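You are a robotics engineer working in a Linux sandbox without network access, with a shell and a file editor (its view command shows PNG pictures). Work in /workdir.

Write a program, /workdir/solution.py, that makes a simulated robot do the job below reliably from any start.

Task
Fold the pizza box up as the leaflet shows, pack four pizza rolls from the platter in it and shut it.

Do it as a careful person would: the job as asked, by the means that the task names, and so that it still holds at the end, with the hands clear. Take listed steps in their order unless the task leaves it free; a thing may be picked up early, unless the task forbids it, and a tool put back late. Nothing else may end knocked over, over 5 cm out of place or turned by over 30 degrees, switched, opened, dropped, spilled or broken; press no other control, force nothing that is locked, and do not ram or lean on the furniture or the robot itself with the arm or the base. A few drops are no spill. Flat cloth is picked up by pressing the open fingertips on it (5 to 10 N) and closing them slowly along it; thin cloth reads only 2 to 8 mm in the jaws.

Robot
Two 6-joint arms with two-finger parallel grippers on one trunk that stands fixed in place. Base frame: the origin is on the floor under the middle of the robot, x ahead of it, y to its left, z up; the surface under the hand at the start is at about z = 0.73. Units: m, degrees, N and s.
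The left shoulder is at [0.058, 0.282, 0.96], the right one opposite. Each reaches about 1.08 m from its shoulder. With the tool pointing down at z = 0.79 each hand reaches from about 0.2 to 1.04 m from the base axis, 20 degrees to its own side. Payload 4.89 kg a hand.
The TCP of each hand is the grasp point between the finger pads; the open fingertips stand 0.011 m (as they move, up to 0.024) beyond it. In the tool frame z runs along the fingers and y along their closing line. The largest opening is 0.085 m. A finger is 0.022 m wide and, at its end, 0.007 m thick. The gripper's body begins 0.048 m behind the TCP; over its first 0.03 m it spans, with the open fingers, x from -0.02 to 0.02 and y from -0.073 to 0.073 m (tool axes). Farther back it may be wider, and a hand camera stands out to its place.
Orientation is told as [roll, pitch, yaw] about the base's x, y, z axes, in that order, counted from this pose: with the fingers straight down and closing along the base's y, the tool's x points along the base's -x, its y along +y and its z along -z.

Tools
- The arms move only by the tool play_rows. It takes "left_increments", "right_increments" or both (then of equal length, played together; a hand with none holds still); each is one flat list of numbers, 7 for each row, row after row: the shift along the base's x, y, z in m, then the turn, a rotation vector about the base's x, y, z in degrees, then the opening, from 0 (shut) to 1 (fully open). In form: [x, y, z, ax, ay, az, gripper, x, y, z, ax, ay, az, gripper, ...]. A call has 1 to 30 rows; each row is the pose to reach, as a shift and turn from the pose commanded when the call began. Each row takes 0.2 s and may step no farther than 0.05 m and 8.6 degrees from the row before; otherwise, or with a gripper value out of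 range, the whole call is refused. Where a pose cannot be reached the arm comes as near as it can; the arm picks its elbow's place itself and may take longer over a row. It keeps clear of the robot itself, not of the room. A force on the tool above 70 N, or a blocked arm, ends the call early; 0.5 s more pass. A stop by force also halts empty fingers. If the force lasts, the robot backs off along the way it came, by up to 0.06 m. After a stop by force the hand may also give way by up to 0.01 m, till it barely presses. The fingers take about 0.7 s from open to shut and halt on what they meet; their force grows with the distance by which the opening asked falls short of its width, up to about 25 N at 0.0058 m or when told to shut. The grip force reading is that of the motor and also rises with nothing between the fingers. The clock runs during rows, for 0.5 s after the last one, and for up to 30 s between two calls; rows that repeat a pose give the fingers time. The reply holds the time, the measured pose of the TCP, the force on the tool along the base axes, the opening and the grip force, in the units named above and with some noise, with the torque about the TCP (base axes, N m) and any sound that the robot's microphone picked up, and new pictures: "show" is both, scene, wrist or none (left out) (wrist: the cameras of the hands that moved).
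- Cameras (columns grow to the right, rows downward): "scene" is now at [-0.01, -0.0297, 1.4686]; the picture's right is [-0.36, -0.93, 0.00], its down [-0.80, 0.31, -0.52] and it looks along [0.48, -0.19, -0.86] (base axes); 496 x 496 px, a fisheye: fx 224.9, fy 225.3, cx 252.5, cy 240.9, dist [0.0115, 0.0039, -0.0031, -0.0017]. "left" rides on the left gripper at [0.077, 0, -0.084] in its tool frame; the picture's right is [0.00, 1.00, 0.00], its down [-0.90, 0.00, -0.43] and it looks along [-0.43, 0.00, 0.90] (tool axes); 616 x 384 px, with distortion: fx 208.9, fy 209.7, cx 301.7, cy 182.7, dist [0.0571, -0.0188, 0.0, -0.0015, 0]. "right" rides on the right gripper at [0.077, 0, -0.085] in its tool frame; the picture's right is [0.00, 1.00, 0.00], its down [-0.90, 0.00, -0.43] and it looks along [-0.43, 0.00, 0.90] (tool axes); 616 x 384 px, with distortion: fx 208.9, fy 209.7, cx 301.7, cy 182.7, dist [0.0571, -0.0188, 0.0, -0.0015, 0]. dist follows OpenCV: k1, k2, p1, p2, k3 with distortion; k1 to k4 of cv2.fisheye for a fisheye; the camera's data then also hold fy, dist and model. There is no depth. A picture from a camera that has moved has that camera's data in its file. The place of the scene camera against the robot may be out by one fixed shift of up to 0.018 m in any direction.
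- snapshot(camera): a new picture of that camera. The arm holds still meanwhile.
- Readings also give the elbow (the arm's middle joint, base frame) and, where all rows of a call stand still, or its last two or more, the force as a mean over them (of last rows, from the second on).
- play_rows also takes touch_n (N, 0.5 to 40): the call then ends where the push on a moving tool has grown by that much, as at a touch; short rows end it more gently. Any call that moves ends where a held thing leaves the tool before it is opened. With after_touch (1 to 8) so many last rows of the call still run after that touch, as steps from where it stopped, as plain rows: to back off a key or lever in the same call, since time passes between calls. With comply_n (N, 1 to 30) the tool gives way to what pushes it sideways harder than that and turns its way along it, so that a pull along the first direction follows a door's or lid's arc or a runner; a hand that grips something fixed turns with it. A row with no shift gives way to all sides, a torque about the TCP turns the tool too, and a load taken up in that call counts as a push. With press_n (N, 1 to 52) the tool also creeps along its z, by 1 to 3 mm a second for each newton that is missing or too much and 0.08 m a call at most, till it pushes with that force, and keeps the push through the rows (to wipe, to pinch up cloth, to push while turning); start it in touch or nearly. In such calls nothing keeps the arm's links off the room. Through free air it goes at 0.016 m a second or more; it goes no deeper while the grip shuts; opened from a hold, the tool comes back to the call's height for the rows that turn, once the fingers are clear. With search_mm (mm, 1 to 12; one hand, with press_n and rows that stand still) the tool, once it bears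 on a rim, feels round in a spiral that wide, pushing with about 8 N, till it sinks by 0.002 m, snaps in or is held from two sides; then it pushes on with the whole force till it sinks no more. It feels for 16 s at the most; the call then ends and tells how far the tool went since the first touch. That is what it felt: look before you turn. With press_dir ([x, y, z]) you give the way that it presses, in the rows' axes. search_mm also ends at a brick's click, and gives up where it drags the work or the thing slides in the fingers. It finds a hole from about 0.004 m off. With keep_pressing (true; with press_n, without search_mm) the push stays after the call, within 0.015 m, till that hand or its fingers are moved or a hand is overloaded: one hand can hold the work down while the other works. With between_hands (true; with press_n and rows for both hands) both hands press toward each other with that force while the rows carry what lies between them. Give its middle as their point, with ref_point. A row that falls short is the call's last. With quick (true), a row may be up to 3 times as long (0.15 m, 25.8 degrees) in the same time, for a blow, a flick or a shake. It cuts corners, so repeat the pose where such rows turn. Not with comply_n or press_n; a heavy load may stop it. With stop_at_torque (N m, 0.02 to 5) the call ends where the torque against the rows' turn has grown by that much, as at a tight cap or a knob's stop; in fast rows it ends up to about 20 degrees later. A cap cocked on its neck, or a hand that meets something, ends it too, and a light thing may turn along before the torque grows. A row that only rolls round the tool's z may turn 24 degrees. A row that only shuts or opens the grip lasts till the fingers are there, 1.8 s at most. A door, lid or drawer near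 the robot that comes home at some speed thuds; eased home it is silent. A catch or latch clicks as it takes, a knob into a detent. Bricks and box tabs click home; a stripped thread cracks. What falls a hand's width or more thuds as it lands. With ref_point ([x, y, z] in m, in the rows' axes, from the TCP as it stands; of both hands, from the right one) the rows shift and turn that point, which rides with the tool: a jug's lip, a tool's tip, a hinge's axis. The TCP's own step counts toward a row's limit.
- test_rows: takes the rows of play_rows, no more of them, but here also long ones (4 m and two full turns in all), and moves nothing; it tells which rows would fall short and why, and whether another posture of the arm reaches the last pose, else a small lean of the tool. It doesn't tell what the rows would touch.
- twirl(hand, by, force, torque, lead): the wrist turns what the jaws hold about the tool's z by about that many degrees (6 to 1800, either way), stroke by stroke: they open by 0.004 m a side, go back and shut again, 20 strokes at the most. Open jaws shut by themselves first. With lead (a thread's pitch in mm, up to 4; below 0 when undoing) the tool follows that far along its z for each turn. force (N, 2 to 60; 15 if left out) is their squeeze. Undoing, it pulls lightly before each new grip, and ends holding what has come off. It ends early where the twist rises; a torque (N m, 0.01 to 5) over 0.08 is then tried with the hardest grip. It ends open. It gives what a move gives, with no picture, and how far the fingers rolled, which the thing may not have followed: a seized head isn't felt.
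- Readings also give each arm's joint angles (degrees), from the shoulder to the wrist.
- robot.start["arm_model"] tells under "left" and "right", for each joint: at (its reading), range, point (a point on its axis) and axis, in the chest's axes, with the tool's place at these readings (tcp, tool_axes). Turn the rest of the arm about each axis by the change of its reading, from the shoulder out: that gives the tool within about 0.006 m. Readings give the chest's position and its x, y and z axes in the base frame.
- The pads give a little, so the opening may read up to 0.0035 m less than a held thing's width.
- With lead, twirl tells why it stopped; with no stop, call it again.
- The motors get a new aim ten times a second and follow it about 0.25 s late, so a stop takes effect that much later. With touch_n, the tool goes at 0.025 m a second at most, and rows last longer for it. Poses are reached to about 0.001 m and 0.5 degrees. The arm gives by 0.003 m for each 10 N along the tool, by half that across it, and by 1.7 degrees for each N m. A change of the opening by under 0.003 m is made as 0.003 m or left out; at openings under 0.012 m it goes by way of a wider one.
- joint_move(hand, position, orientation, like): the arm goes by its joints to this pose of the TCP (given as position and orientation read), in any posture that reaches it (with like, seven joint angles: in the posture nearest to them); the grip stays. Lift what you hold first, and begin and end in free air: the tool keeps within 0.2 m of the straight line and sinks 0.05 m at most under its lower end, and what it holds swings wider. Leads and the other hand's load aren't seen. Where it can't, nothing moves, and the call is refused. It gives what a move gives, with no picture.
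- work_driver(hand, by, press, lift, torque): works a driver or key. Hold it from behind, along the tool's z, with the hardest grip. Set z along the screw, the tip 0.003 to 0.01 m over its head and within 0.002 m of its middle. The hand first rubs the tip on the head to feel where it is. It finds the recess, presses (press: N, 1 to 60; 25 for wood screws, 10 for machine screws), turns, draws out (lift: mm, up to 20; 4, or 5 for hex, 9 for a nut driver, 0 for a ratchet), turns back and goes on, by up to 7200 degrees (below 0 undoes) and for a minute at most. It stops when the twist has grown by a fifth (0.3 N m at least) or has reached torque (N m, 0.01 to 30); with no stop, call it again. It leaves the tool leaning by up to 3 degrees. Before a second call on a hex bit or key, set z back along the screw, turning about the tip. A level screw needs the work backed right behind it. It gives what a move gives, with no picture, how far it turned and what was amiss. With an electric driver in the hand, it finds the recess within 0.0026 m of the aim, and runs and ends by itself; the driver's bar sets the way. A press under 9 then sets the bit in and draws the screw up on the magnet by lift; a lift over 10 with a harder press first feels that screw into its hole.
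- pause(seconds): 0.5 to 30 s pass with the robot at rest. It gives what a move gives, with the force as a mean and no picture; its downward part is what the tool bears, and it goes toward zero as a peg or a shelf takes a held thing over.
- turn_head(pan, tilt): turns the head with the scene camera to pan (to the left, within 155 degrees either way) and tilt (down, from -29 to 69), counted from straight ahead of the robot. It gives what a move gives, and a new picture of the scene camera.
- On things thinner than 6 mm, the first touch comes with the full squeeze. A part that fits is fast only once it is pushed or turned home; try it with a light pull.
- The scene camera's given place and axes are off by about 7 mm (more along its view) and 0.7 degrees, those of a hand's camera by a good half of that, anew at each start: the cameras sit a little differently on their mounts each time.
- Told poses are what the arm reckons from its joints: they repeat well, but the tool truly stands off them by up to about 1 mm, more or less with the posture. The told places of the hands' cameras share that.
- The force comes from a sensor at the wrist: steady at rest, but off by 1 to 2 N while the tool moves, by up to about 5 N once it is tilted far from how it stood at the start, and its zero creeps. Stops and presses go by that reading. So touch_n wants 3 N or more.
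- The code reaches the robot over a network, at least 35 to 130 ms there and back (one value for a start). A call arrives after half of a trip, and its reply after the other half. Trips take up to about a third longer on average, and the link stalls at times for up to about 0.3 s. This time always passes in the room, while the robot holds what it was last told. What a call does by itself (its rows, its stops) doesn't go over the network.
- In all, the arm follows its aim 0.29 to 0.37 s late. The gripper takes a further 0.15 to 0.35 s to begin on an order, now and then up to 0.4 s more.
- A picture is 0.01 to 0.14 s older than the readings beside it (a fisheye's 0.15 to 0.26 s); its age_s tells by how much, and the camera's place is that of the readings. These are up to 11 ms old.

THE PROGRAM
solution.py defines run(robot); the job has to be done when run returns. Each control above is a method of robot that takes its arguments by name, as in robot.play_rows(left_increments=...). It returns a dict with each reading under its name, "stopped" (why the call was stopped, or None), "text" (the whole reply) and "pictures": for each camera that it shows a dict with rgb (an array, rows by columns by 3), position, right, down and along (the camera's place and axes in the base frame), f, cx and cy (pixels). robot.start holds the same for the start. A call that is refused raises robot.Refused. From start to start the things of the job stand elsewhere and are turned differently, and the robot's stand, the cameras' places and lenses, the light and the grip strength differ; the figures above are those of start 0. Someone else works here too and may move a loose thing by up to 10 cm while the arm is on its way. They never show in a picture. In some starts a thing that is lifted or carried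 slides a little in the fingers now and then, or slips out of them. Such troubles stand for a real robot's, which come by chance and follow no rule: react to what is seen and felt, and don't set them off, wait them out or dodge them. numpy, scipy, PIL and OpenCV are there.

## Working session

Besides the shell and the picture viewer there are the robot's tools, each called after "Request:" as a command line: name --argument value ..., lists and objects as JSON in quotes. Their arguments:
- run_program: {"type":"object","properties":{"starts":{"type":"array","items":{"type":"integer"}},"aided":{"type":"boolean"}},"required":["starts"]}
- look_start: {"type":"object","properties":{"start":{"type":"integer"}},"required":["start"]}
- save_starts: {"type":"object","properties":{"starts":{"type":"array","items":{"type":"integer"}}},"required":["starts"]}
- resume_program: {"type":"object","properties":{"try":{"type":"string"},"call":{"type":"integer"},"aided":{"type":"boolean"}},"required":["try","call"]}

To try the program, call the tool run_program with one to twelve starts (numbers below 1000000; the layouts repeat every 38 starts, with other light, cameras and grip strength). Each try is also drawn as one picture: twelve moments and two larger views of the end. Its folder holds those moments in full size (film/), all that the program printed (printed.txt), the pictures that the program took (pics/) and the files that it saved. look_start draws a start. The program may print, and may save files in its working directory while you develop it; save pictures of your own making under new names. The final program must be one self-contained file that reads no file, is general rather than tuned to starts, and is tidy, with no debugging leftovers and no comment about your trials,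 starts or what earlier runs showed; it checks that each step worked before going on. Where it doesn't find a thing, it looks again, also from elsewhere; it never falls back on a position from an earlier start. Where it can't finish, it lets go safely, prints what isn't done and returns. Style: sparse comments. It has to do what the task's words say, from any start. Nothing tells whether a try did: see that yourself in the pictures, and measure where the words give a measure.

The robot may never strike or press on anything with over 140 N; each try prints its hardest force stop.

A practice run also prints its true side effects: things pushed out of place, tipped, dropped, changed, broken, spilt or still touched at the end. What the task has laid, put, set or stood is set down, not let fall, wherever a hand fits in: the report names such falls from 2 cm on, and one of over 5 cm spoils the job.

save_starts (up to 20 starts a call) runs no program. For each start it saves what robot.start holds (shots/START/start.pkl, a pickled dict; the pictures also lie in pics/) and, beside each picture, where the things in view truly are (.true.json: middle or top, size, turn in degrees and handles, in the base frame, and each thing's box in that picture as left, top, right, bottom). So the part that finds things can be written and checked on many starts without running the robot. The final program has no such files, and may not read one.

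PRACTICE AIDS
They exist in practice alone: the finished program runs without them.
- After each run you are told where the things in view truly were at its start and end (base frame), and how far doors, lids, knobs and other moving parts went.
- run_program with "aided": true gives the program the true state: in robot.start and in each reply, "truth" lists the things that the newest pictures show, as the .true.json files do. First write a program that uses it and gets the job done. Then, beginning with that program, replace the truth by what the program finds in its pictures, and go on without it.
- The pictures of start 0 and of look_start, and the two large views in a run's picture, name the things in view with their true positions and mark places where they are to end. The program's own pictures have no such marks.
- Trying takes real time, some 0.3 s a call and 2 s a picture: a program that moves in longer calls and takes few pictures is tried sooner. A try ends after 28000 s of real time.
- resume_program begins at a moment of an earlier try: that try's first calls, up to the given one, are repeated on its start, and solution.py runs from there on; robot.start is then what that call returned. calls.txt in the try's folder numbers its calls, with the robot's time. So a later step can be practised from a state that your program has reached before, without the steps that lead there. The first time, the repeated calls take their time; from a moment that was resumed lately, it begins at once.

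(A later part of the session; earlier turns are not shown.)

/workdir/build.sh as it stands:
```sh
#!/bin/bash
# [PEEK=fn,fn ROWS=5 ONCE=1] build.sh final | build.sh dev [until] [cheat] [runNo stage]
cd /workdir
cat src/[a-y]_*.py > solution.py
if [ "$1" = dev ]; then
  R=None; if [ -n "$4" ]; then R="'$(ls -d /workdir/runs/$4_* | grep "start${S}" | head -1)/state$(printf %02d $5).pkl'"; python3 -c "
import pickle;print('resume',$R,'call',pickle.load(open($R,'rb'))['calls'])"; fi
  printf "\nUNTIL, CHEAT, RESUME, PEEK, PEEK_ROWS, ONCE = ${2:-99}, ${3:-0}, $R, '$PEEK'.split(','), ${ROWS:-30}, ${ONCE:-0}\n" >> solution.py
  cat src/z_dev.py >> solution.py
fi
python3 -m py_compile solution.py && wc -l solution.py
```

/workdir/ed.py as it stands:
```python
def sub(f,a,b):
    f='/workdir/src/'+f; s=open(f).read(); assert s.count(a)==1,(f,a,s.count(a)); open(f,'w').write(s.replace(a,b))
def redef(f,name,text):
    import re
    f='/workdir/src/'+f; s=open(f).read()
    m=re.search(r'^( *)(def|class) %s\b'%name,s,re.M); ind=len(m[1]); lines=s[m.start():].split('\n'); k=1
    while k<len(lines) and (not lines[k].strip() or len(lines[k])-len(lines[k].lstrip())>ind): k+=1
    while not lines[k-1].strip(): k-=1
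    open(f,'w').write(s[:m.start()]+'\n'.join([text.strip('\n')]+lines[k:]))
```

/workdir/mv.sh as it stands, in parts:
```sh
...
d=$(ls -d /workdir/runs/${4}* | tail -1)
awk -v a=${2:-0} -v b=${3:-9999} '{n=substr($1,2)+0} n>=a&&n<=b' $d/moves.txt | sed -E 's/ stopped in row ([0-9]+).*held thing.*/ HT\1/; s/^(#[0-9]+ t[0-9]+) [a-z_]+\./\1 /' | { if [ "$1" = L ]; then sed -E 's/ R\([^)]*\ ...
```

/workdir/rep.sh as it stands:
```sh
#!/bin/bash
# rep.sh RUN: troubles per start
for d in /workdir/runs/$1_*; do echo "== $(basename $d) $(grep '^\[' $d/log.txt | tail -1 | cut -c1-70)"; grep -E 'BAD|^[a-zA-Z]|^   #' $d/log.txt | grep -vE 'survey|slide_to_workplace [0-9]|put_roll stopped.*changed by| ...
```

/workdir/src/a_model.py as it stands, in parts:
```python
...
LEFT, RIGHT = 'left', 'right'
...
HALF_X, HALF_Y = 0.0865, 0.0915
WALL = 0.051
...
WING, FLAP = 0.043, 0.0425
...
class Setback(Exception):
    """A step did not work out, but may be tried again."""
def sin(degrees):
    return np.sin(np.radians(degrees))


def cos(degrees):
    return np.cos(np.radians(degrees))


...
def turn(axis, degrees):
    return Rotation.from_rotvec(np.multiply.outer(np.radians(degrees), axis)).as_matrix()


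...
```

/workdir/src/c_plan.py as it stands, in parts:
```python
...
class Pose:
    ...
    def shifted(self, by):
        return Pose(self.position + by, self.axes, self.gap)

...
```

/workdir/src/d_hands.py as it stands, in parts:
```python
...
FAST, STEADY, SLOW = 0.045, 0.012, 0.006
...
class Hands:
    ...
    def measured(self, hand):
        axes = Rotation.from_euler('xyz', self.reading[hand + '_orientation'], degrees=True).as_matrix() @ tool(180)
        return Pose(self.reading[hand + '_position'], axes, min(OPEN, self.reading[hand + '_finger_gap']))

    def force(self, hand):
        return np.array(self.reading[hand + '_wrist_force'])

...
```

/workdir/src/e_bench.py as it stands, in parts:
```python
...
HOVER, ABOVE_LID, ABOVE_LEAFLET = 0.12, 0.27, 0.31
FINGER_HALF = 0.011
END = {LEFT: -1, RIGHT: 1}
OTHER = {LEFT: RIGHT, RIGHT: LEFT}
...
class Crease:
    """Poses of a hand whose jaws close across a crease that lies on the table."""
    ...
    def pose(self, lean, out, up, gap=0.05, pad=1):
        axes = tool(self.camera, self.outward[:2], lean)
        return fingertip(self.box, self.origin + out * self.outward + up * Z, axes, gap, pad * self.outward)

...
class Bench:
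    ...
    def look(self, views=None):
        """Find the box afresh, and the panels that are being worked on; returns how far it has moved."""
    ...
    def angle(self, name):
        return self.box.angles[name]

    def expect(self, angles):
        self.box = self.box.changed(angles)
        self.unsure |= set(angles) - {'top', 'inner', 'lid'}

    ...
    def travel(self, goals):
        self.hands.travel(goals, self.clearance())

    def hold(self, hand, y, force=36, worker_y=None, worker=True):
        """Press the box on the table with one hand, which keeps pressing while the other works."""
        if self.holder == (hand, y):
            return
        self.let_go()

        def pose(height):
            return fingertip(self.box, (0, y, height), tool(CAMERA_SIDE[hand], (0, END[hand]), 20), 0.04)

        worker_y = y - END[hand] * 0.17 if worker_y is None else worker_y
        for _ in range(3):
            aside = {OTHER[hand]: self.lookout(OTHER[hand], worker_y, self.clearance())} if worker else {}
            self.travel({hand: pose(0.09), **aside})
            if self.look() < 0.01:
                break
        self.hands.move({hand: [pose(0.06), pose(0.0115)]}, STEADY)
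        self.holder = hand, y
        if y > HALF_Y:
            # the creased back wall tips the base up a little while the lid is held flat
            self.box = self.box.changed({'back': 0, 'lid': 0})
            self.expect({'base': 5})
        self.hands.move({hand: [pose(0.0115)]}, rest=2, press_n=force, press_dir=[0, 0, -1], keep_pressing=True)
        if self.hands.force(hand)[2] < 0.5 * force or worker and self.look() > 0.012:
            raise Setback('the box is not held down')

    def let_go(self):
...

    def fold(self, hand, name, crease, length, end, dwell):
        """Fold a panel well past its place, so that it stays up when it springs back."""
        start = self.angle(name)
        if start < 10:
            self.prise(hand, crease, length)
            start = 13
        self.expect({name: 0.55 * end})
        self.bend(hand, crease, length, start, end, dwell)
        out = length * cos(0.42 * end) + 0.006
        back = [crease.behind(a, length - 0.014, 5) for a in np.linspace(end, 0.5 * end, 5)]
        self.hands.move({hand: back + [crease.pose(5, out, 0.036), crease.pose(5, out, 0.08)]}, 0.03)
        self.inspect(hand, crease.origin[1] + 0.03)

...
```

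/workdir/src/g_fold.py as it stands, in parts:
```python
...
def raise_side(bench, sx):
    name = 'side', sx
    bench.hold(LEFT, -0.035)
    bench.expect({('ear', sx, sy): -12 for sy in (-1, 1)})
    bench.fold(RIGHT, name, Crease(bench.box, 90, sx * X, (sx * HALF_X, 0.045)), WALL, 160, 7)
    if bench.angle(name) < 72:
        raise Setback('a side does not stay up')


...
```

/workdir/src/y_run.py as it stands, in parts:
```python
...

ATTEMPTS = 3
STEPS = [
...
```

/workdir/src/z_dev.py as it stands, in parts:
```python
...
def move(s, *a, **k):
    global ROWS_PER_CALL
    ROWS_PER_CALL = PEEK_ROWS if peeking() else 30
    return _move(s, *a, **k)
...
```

```bash
cd /workdir; ./rep.sh 047
```

```text
== 047_start13 [2] #44 t78 raise the right side [  0.62   -0.141 174.57 ]
raise the right side: the card slipped off the finger
raise the right side: the card slipped off the finger
raise the right side: the card slipped off the finger
Not done: raise the right side
== 047_start18 [2] #44 t71 raise the right side [  0.649  -0.118 146.747]
raise the right side: the card slipped off the finger
raise the right side: the card slipped off the finger
raise the right side: the card slipped off the finger
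Not done: raise the right side
== 047_start2 [2] #44 t78 raise the right side [  0.663  -0.121 147.108]
raise the right side: the card slipped off the finger
raise the right side: the card slipped off the finger
raise the right side: the card slipped off the finger
Not done: raise the right side
== 047_start22 [2] #82 t140 raise the right side [   0.442    0.135 -174.25 ]
raise the left side: the card slipped off the finger
   #63 withdraw.travel right hand out of reach, approached as far as the arm can: row 4 (row 4: joint 3 at its end (1 is at the shoul
raise the right side: the card slipped off the finger
raise the right side: the card slipped off the finger
raise the right side: the card slipped off the finger
Not done: raise the right side
== 047_start31 [2] #44 t80 raise the right side [  0.663  -0.169 151.146]
raise the right side: the card slipped off the finger
raise the right side: the card slipped off the finger
raise the right side: the card slipped off the finger
Not done: raise the right side
== 047_start5 [1] #25 t36 raise the left side [   0.472    0.105 -181.023]
raise the left side: the card slipped off the finger
raise the left side: the card slipped off the finger
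raise the left side: the card slipped off the finger
Not done: raise the left side
```

```bash
cd /workdir; for s in 2 5; do echo == $s; grep -E "prise|hold " runs/047_start$s/moves.txt | sed -E 's/ stopped in.*//; s/fold.prise/p/; s/raise_side.hold/h/' | cut -c1-140 | head -24; grep -E "hold|fold" runs/047_start$s/log.txt | head -6; done
```

```text
== 2
#29 t45 h L(-0.1 -34.6 11.9) F(-0.1 -0.2 0.5) g40.5 R(-0.4 134.6 120.1) F(0.4 0.5 -0.3) g50.3
#30 t46 h L(-0.9 -34.6 6.8) F(3.4 0.8 25.3) g42.4 R(0.0 134.8 120.5) F(-0.1 0.3 0.2) g50.3
#34 t52 p L(-1.4 -34.8 6.7) F(6.3 1.5 36.6) g43.1 R(-119.4 44.9 8.4) F(0.7 -0.7 0.8) g50.3
#35 t53 p L(-1.4 -34.8 6.7) F(5.5 1.2 36.1) g43.1 R(-121.4 44.9 1.4) F(-0.0 1.2 6.9) g50.7
#36 t56 p L(-1.4 -34.8 6.6) F(6.4 1.6 36.4) g43.1 R(-110.8 44.9 2.7) F(-9.4 -1.4 0.8) g52.1
#37 t59 p L(-1.2 -34.7 6.6) F(6.9 1.2 36.4) g43.1 R(-97.7 45.1 49.1) F(-9.2 -0.9 4.4) g52.1
#38 t60 p L(-1.2 -34.7 6.7) F(6.7 1.7 36.3) g43.1 R(-123.8 44.7 46.8) F(1.8 -0.3 0.8) g50.3
#46 t83 p L(-1.3 -34.8 6.8) F(5.5 1.2 35.9) g42.8 R(119.4 45.3 8.4) F(-0.1 -0.7 0.0) g50.3
#47 t84 p L(-1.3 -34.8 6.8) F(5.3 1.0 35.9) g42.8 R(119.7 45.6 1.7) F(0.6 0.6 6.1) g50.7
#48 t87 p L(-2.5 -35.2 6.7) F(3.2 1.0 35.7) g42.4 R(109.7 45.7 1.9) F(9.3 -0.8 0.8) g52.1
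#49 t90 p L(-3.2 -35.5 6.5) F(2.1 0.9 35.1) g42.8 R(92.2 45.1 47.2) F(0.1 1.5 -1.0) g50.3
#50 t92 p L(-3.2 -35.5 6.5) F(2.1 1.0 34.7) g42.8 R(123.4 45.4 47.4) F(-1.0 0.3 -0.6) g50.3
#60 t111 h L(-0.2 -34.9 11.7) F(0.1 0.3 0.5) g39.5 R(5.4 137.0 120.7) F(-0.2 0.2 0.6) g50.3
#61 t112 h L(-1.3 -34.9 6.8) F(3.5 1.1 25.1) g41.6 R(5.9 137.0 120.9) F(0.1 -0.2 0.5) g50.3
#65 t118 p L(-1.6 -35.1 6.6) F(6.5 2.1 36.0) g43.1 R(119.2 44.9 8.8) F(0.6 -0.4 0.5) g50.3
#66 t120 p L(-1.6 -35.1 6.6) F(6.4 2.0 36.0) g43.1 R(119.3 45.0 1.9) F(1.1 -0.1 6.0) g50.7
#67 t122 p L(-2.1 -35.3 7.0) F(2.8 3.1 35.0) g42.4 R(109.8 45.6 1.9) F(9.3 0.7 0.7) g51.7
#68 t125 p L(-3.6 -36.5 6.6) F(1.8 0.4 34.2) g43.1 R(91.5 44.9 46.3) F(-0.1 -0.2 -1.4) g50.3
#69 t127 p L(-3.6 -36.5 6.6) F(1.9 0.7 33.8) g43.1 R(123.2 45.2 47.6) F(-1.4 0.9 -1.1) g50.3
#79 t145 h L(-0.3 -35.1 12.3) F(-0.1 -0.1 0.1) g39.5 R(7.0 137.1 120.1) F(0.2 0.2 -0.1) g50.3
#80 t146 h L(-1.3 -35.0 6.8) F(3.7 1.2 25.4) g41.6 R(8.3 136.3 121.3) F(0.2 0.0 -0.1) g50.3
#84 t151 p L(-1.4 -35.5 6.7) F(5.0 0.8 34.1) g42.4 R(119.9 44.7 8.5) F(-0.7 0.6 0.0) g50.3
#85 t153 p L(-1.4 -35.5 6.7) F(4.8 0.7 34.2) g42.4 R(119.8 44.8 1.7) F(0.8 0.4 6.1) g50.7
#86 t155 p L(-1.8 -35.6 6.6) F(3.8 0.8 35.3) g42.4 R(110.1 45.5 2.0) F(9.3 1.3 0.5) g52.1
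  #28 t42 hold 305/307 err -0.4 -1.2 -0.0 0.2s
  #32 t46 hold 197/198 err -0.4 -1.0 -0.0 0.2s
  #59 t107 hold 288/292 err -0.3 -1.4 -0.1 RFE=0/0 0.6s
  #63 t112 hold 172/172 err -0.4 -1.2 -0.1 RFE=0/0 0.6s
  #78 t142 hold 296/298 err -0.0 -1.3 0.2 RFE=0/0 0.5s
  #82 t146 hold 177/177 err -0.1 -1.0 0.1 RFE=0/0 0.5s
== 5
#29 t43 h L(-0.2 -35.0 11.2) F(1.3 0.3 0.2) g40.6 R(0.4 135.3 120.7) F(-0.5 -0.6 -0.2) g50.3
#30 t45 h L(-1.3 -34.8 6.6) F(3.6 -0.8 29.6) g41.7 R(0.8 135.4 120.9) F(-0.1 -0.7 -0.2) g50.3
#34 t50 p L(-1.3 -34.7 6.5) F(6.1 -1.0 36.6) g41.7 R(-120.0 44.9 8.5) F(-0.0 0.1 0.8) g50.3
#35 t51 p L(-1.3 -34.7 6.6) F(5.9 -1.1 35.9) g41.7 R(-120.9 45.3 1.9) F(0.5 1.3 5.6) g50.3
#36 t53 p L(-1.2 -34.6 6.5) F(6.7 -0.7 36.1) g41.7 R(-112.2 45.5 3.1) F(-13.6 0.6 -0.3) g51.9
#37 t58 p L(-1.1 -34.6 6.5) F(6.3 -0.8 36.0) g41.7 R(-94.6 45.1 48.7) F(0.2 1.9 0.7) g50.3
#38 t59 p L(-1.2 -34.6 6.5) F(6.6 -1.1 36.2) g41.7 R(-124.6 45.5 46.7) F(0.4 1.5 1.2) g50.3
#49 t79 h L(-0.6 -35.0 11.8) F(0.6 0.5 0.4) g40.6 R(-0.4 134.3 120.3) F(-0.8 -0.4 1.1) g50.3
#50 t81 h L(-1.0 -35.1 6.6) F(4.2 -0.6 30.4) g41.3 R(-0.0 134.4 120.6) F(-0.5 -0.7 0.8) g50.3
#54 t87 p L(-1.2 -34.9 6.5) F(5.0 -0.2 36.2) g42.1 R(-119.8 45.3 9.4) F(-0.0 0.3 0.9) g50.3
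#55 t88 p L(-1.2 -34.9 6.5) F(4.5 -0.3 35.5) g42.1 R(-120.0 45.1 2.3) F(0.4 1.0 7.9) g50.3
#56 t91 p L(-1.2 -34.9 6.5) F(5.1 -0.2 36.2) g42.1 R(-110.3 45.4 4.8) F(-9.3 -1.8 1.9) g51.1
#57 t94 p L(-1.2 -34.9 6.5) F(4.8 -0.6 36.2) g42.1 R(-91.8 45.4 45.9) F(-2.3 1.4 -2.8) g50.3
#58 t96 p L(-1.2 -34.9 6.5) F(5.0 -0.2 36.2) g42.1 R(-123.5 46.2 47.3) F(0.3 1.3 0.9) g50.3
#69 t116 h L(-0.3 -34.7 11.8) F(1.0 0.4 0.3) g40.2 R(-0.5 134.3 120.4) F(-0.6 -0.7 0.9) g50.3
#70 t117 h L(-1.1 -34.5 6.4) F(3.8 2.5 29.7) g41.7 R(-0.1 134.3 120.6) F(-0.7 -0.7 1.1) g50.3
#74 t123 p L(-1.5 -33.7 6.4) F(4.6 2.0 35.5) g42.1 R(-119.5 45.4 8.4) F(-0.6 0.1 0.5) g50.3
#75 t124 p L(-1.5 -33.8 6.4) F(4.6 2.2 35.2) g42.1 R(-119.8 45.5 2.6) F(-0.2 3.1 8.1) g50.7
#76 t126 p L(-1.6 -33.8 6.4) F(5.1 2.3 35.7) g42.1 R(-109.2 45.3 4.7) F(-6.9 2.0 2.1) g51.1
#77 t130 p L(-1.4 -33.8 6.4) F(5.0 2.2 35.8) g42.1 R(-90.3 45.0 44.8) F(-2.7 1.3 -2.7) g50.7
#78 t132 p L(-1.5 -33.8 6.4) F(5.1 2.2 36.1) g42.1 R(-123.2 45.2 47.7) F(0.4 1.8 1.4) g50.3
  #28 t40 hold 329/329 err 1.5 0.9 0.2 0.2s
  #32 t45 hold 220/222 err 1.5 0.8 0.2 0.1s
  #48 t75 hold 266/338 err 1.4 1.0 0.1 LBE=4/0 LFE=0/0 LS=0/14 1.1s
  #52 t81 hold 163/220 err 1.3 0.8 0.1 LBE=3/0 LFE=0/0 LS=0/14 1.4s
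  #68 t111 hold 260/337 err 1.4 1.2 0.1 LBE=-1/0 LFE=0/0 LS=0/24 1.4s
  #72 t117 hold 162/218 err 1.5 0.4 0.1 LBE=-1/0 LFE=0/0 LS=0/24 1.2s
```

```bash
cd /workdir && python3 - <<'E'
from ed import *
sub('e_bench.py','''    def hold(self, hand, y, force=36, worker_y=None, worker=True):''','''    def hold(self, hand, y, worker_y=None, worker=True):''')
sub('e_bench.py','''        self.hands.move({hand: [pose(0.0115)]}, rest=2, press_n=force, press_dir=[0, 0, -1], keep_pressing=True)
        if self.hands.force(hand)[2] < 0.5 * force or worker and self.look() > 0.012:
            raise Setback('the box is not held down')
''','''        self.press(0 * X)
        if self.hands.force(hand)[2] < 0.5 * HOLD_FORCE or worker and self.look() > 0.012:
            raise Setback('the box is not held down')

    def press(self, shift):
        hand = self.holder[0]
        self.hands.move({hand: [self.hands.aim[hand].shifted(shift)]}, rest=2,
                        press_n=HOLD_FORCE, press_dir=[0, 0, -1], keep_pressing=True)

    def brace(self, outward):
        """Load the holding hand against a push that is to come, which the table alone would not bear."""
        excess = (self.hands.force(self.holder[0]) + 6.5 * outward) * [1, 1, 0]
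        self.press(np.clip(excess / SIDE_STIFFNESS, -0.007, 0.007))
''')
sub('e_bench.py','FINGER_HALF = 0.011','FINGER_HALF = 0.011\nHOLD_FORCE, SIDE_STIFFNESS = 40, 2400')
redef('e_bench.py','prise','''
    def prise(self, hand, crease, length, push=13.5, top=50, follow=0.5, ease=0.0):
        """Lift a flat panel: press a pad against its cut edge, swing it up and let it spring back."""
        hands, beside = self.hands, length + 0.007
        outward = turn(Z, self.box.pose[2]) @ crease.outward
        self.travel({hand: crease.pose(4, beside, 0.065)})
        self.brace(outward)
        hands.move({hand: [crease.pose(4, beside, 0.007)]}, STEADY, rest=1)
        idle = hands.force(hand)
        probe = crease.pose(4, beside, -0.0025)
        hands.move({hand: [probe]}, SLOW, rest=1)
        floor = 0.0
        if hands.force(hand)[2] - idle[2] > 2:
            floor = hands.measured(hand).position[2] - probe.position[2] - 0.0021
        if floor > 0.0025:
            raise Setback('a finger landed on the card instead of beside it')
        radius, low = length - 0.006, floor - 0.0012
        hands.move({hand: [crease.pose(4, beside, low), crease.pose(4, radius, low)]}, 0.003, rest=1)
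        felt = (hands.force(hand) - idle) @ outward
        if felt < 3:
            raise Setback('the finger missed the edge of the card')
        radius -= np.clip((push + self.attempt - felt) / 1700, -0.002, 0.005)
        angles = np.arange(0, top + 1, 5)
        swing = [crease.pose(4 + follow * a, r * cos(a), np.interp(a, [0, 15], [low, floor]) + (r + 0.002) * sin(a))
                 for a, r in zip(angles, radius + np.interp(angles, [10, 30], [0, ease]))]
        hands.move({hand: swing[:1] * 2 + swing}, STEADY, rest=1)
        lifted = (hands.force(hand) - idle) @ outward > 3
        hands.move({hand: [crease.pose(4 + follow * top, length + 0.008, 0.75 * length * sin(top) + 0.006)]}, STEADY)
        if not lifted:
            raise Setback('the card slipped off the finger')
''')
sub('e_bench.py','''        start = self.angle(name)
        if start < 10:
            self.prise(hand, crease, length)
''','''        start = self.angle(name)
        self.unsure.add(name)
        if start < 9:
            self.prise(hand, crease, length)
''')
sub('g_fold.py','''    if start < 10:
        # a light push makes the lower of the two creases give, which the tabs need to reach their slots
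        bench.prise(LEFT, upper, length, top=60, follow=0.25, ease=0.0025)''','''    bench.unsure.add('front')
    if start < 9:
        # a light push makes the lower of the two creases give, which the tabs need to reach their slots
        bench.prise(LEFT, upper, length, push=12.5, top=60, follow=0.25, ease=0.0025)''')
sub('g_fold.py','''    if start < 10:
        bench.prise(RIGHT, crease, FLAP)''','''    bench.unsure.add('flap')
    if start < 9:
        bench.prise(RIGHT, crease, FLAP)''')
sub('g_fold.py','''    bench.expect({('ear', sx, sy): -12 for sy in (-1, 1)})
    bench.fold(RIGHT, name, Crease(bench.box, 90, sx * X, (sx * HALF_X, 0.045)), WALL, 160, 7)
''','''    ears = {('ear', sx, sy): -12 for sy in (-1, 1)}
    bench.fold(RIGHT, name, Crease(bench.box, 90, sx * X, (sx * HALF_X, 0.045)), WALL, 160, 7, ears)
''')
sub('e_bench.py','def fold(self, hand, name, crease, length, end, dwell):','def fold(self, hand, name, crease, length, end, dwell, also=()):')
sub('e_bench.py','self.expect({name: 0.55 * end})','self.expect({name: 0.55 * end, **dict(also)})')
sub('y_run.py','ATTEMPTS = 3','ATTEMPTS = 4')
E
grep -n "joint 3" runs/047_start22/moves.txt | cut -c1-260; grep -B3 "joint 3" runs/047_start22/moves.txt | cut -c1-160 | head -3;  ./build.sh dev 99 1
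```

```text
36:#63 t99 withdraw.travel L(-0.9 -56.8 270.3) F(-1.0 -1.1 -0.3) g52.0 R(-153.8 45.2 263.5) F(-0.7 -0.1 -0.1) g62.0 right hand out of reach, approached as far as the arm can: row 4 (row 4: joint 3 at its end (1 is at the shoul
#60 t94 withdraw.let_go L(-0.7 -34.9 45.3) F(-0.0 -2.0 0.1) g40.0 R(-154.8 44.4 101.2) F(-0.6 -0.0 -0.6) g62.0
#61 t96 withdraw.grip L(-0.7 -35.5 47.1) F(-0.3 -1.9 0.2) g52.0 R(-154.8 44.4 101.2) F(-0.5 0.1 -0.8) g62.0
#62 t97 withdraw.back_off L(-1.1 -56.9 103.3) F(-0.4 -1.4 -0.5) g52.0 R(-154.9 44.2 101.1) F(-0.6 -0.0 -0.6) g62.0
1710 solution.py
```

```bash
cd /workdir && ls && wc -l src/*.py && cat build.sh && cat rep.sh
```

```text
__pycache__
build.sh
cam.py
dev.py
ed.py
ev.py
exp1.py
lib0.py
mv.sh
pics
rep.sh
rolltest.py
runs
sheet.py
shots
solution.py
src
start0
t1.py
t2.py
t3.py
t4.py
tmp
  197 src/a_model.py
  272 src/b_vision.py
  186 src/c_plan.py
  108 src/d_hands.py
  190 src/e_bench.py
  107 src/f_setup.py
  188 src/g_fold.py
  162 src/h_pack.py
  100 src/i_shut.py
   44 src/y_run.py
  154 src/z_dev.py
 1708 total
#!/bin/bash
# [PEEK=fn,fn ROWS=5 ONCE=1] build.sh final | build.sh dev [until] [cheat] [runNo stage]
cd /workdir
cat src/[a-y]_*.py > solution.py
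if [ "$1" = dev ]; then
  R=None; if [ -n "$4" ]; then R="'$(ls -d /workdir/runs/$4_* | grep "start${S}" | head -1)/state$(printf %02d $5).pkl'"; python3 -c "
import pickle;print('resume',$R,'call',pickle.load(open($R,'rb'))['calls'])"; fi
  printf "\nUNTIL, CHEAT, RESUME, PEEK, PEEK_ROWS, ONCE = ${2:-99}, ${3:-0}, $R, '$PEEK'.split(','), ${ROWS:-30}, ${ONCE:-0}\n" >> solution.py
  cat src/z_dev.py >> solution.py
fi
python3 -m py_compile solution.py && wc -l solution.py
#!/bin/bash
# rep.sh RUN: troubles per start
for d in /workdir/runs/$1_*; do echo "== $(basename $d) $(grep '^\[' $d/log.txt | tail -1 | cut -c1-70)"; grep -E 'BAD|^[a-zA-Z]|^   #' $d/log.txt | grep -vE 'survey|slide_to_workplace [0-9]|put_roll stopped.*changed by|click' | cut -c1-${2:-150}; done
```

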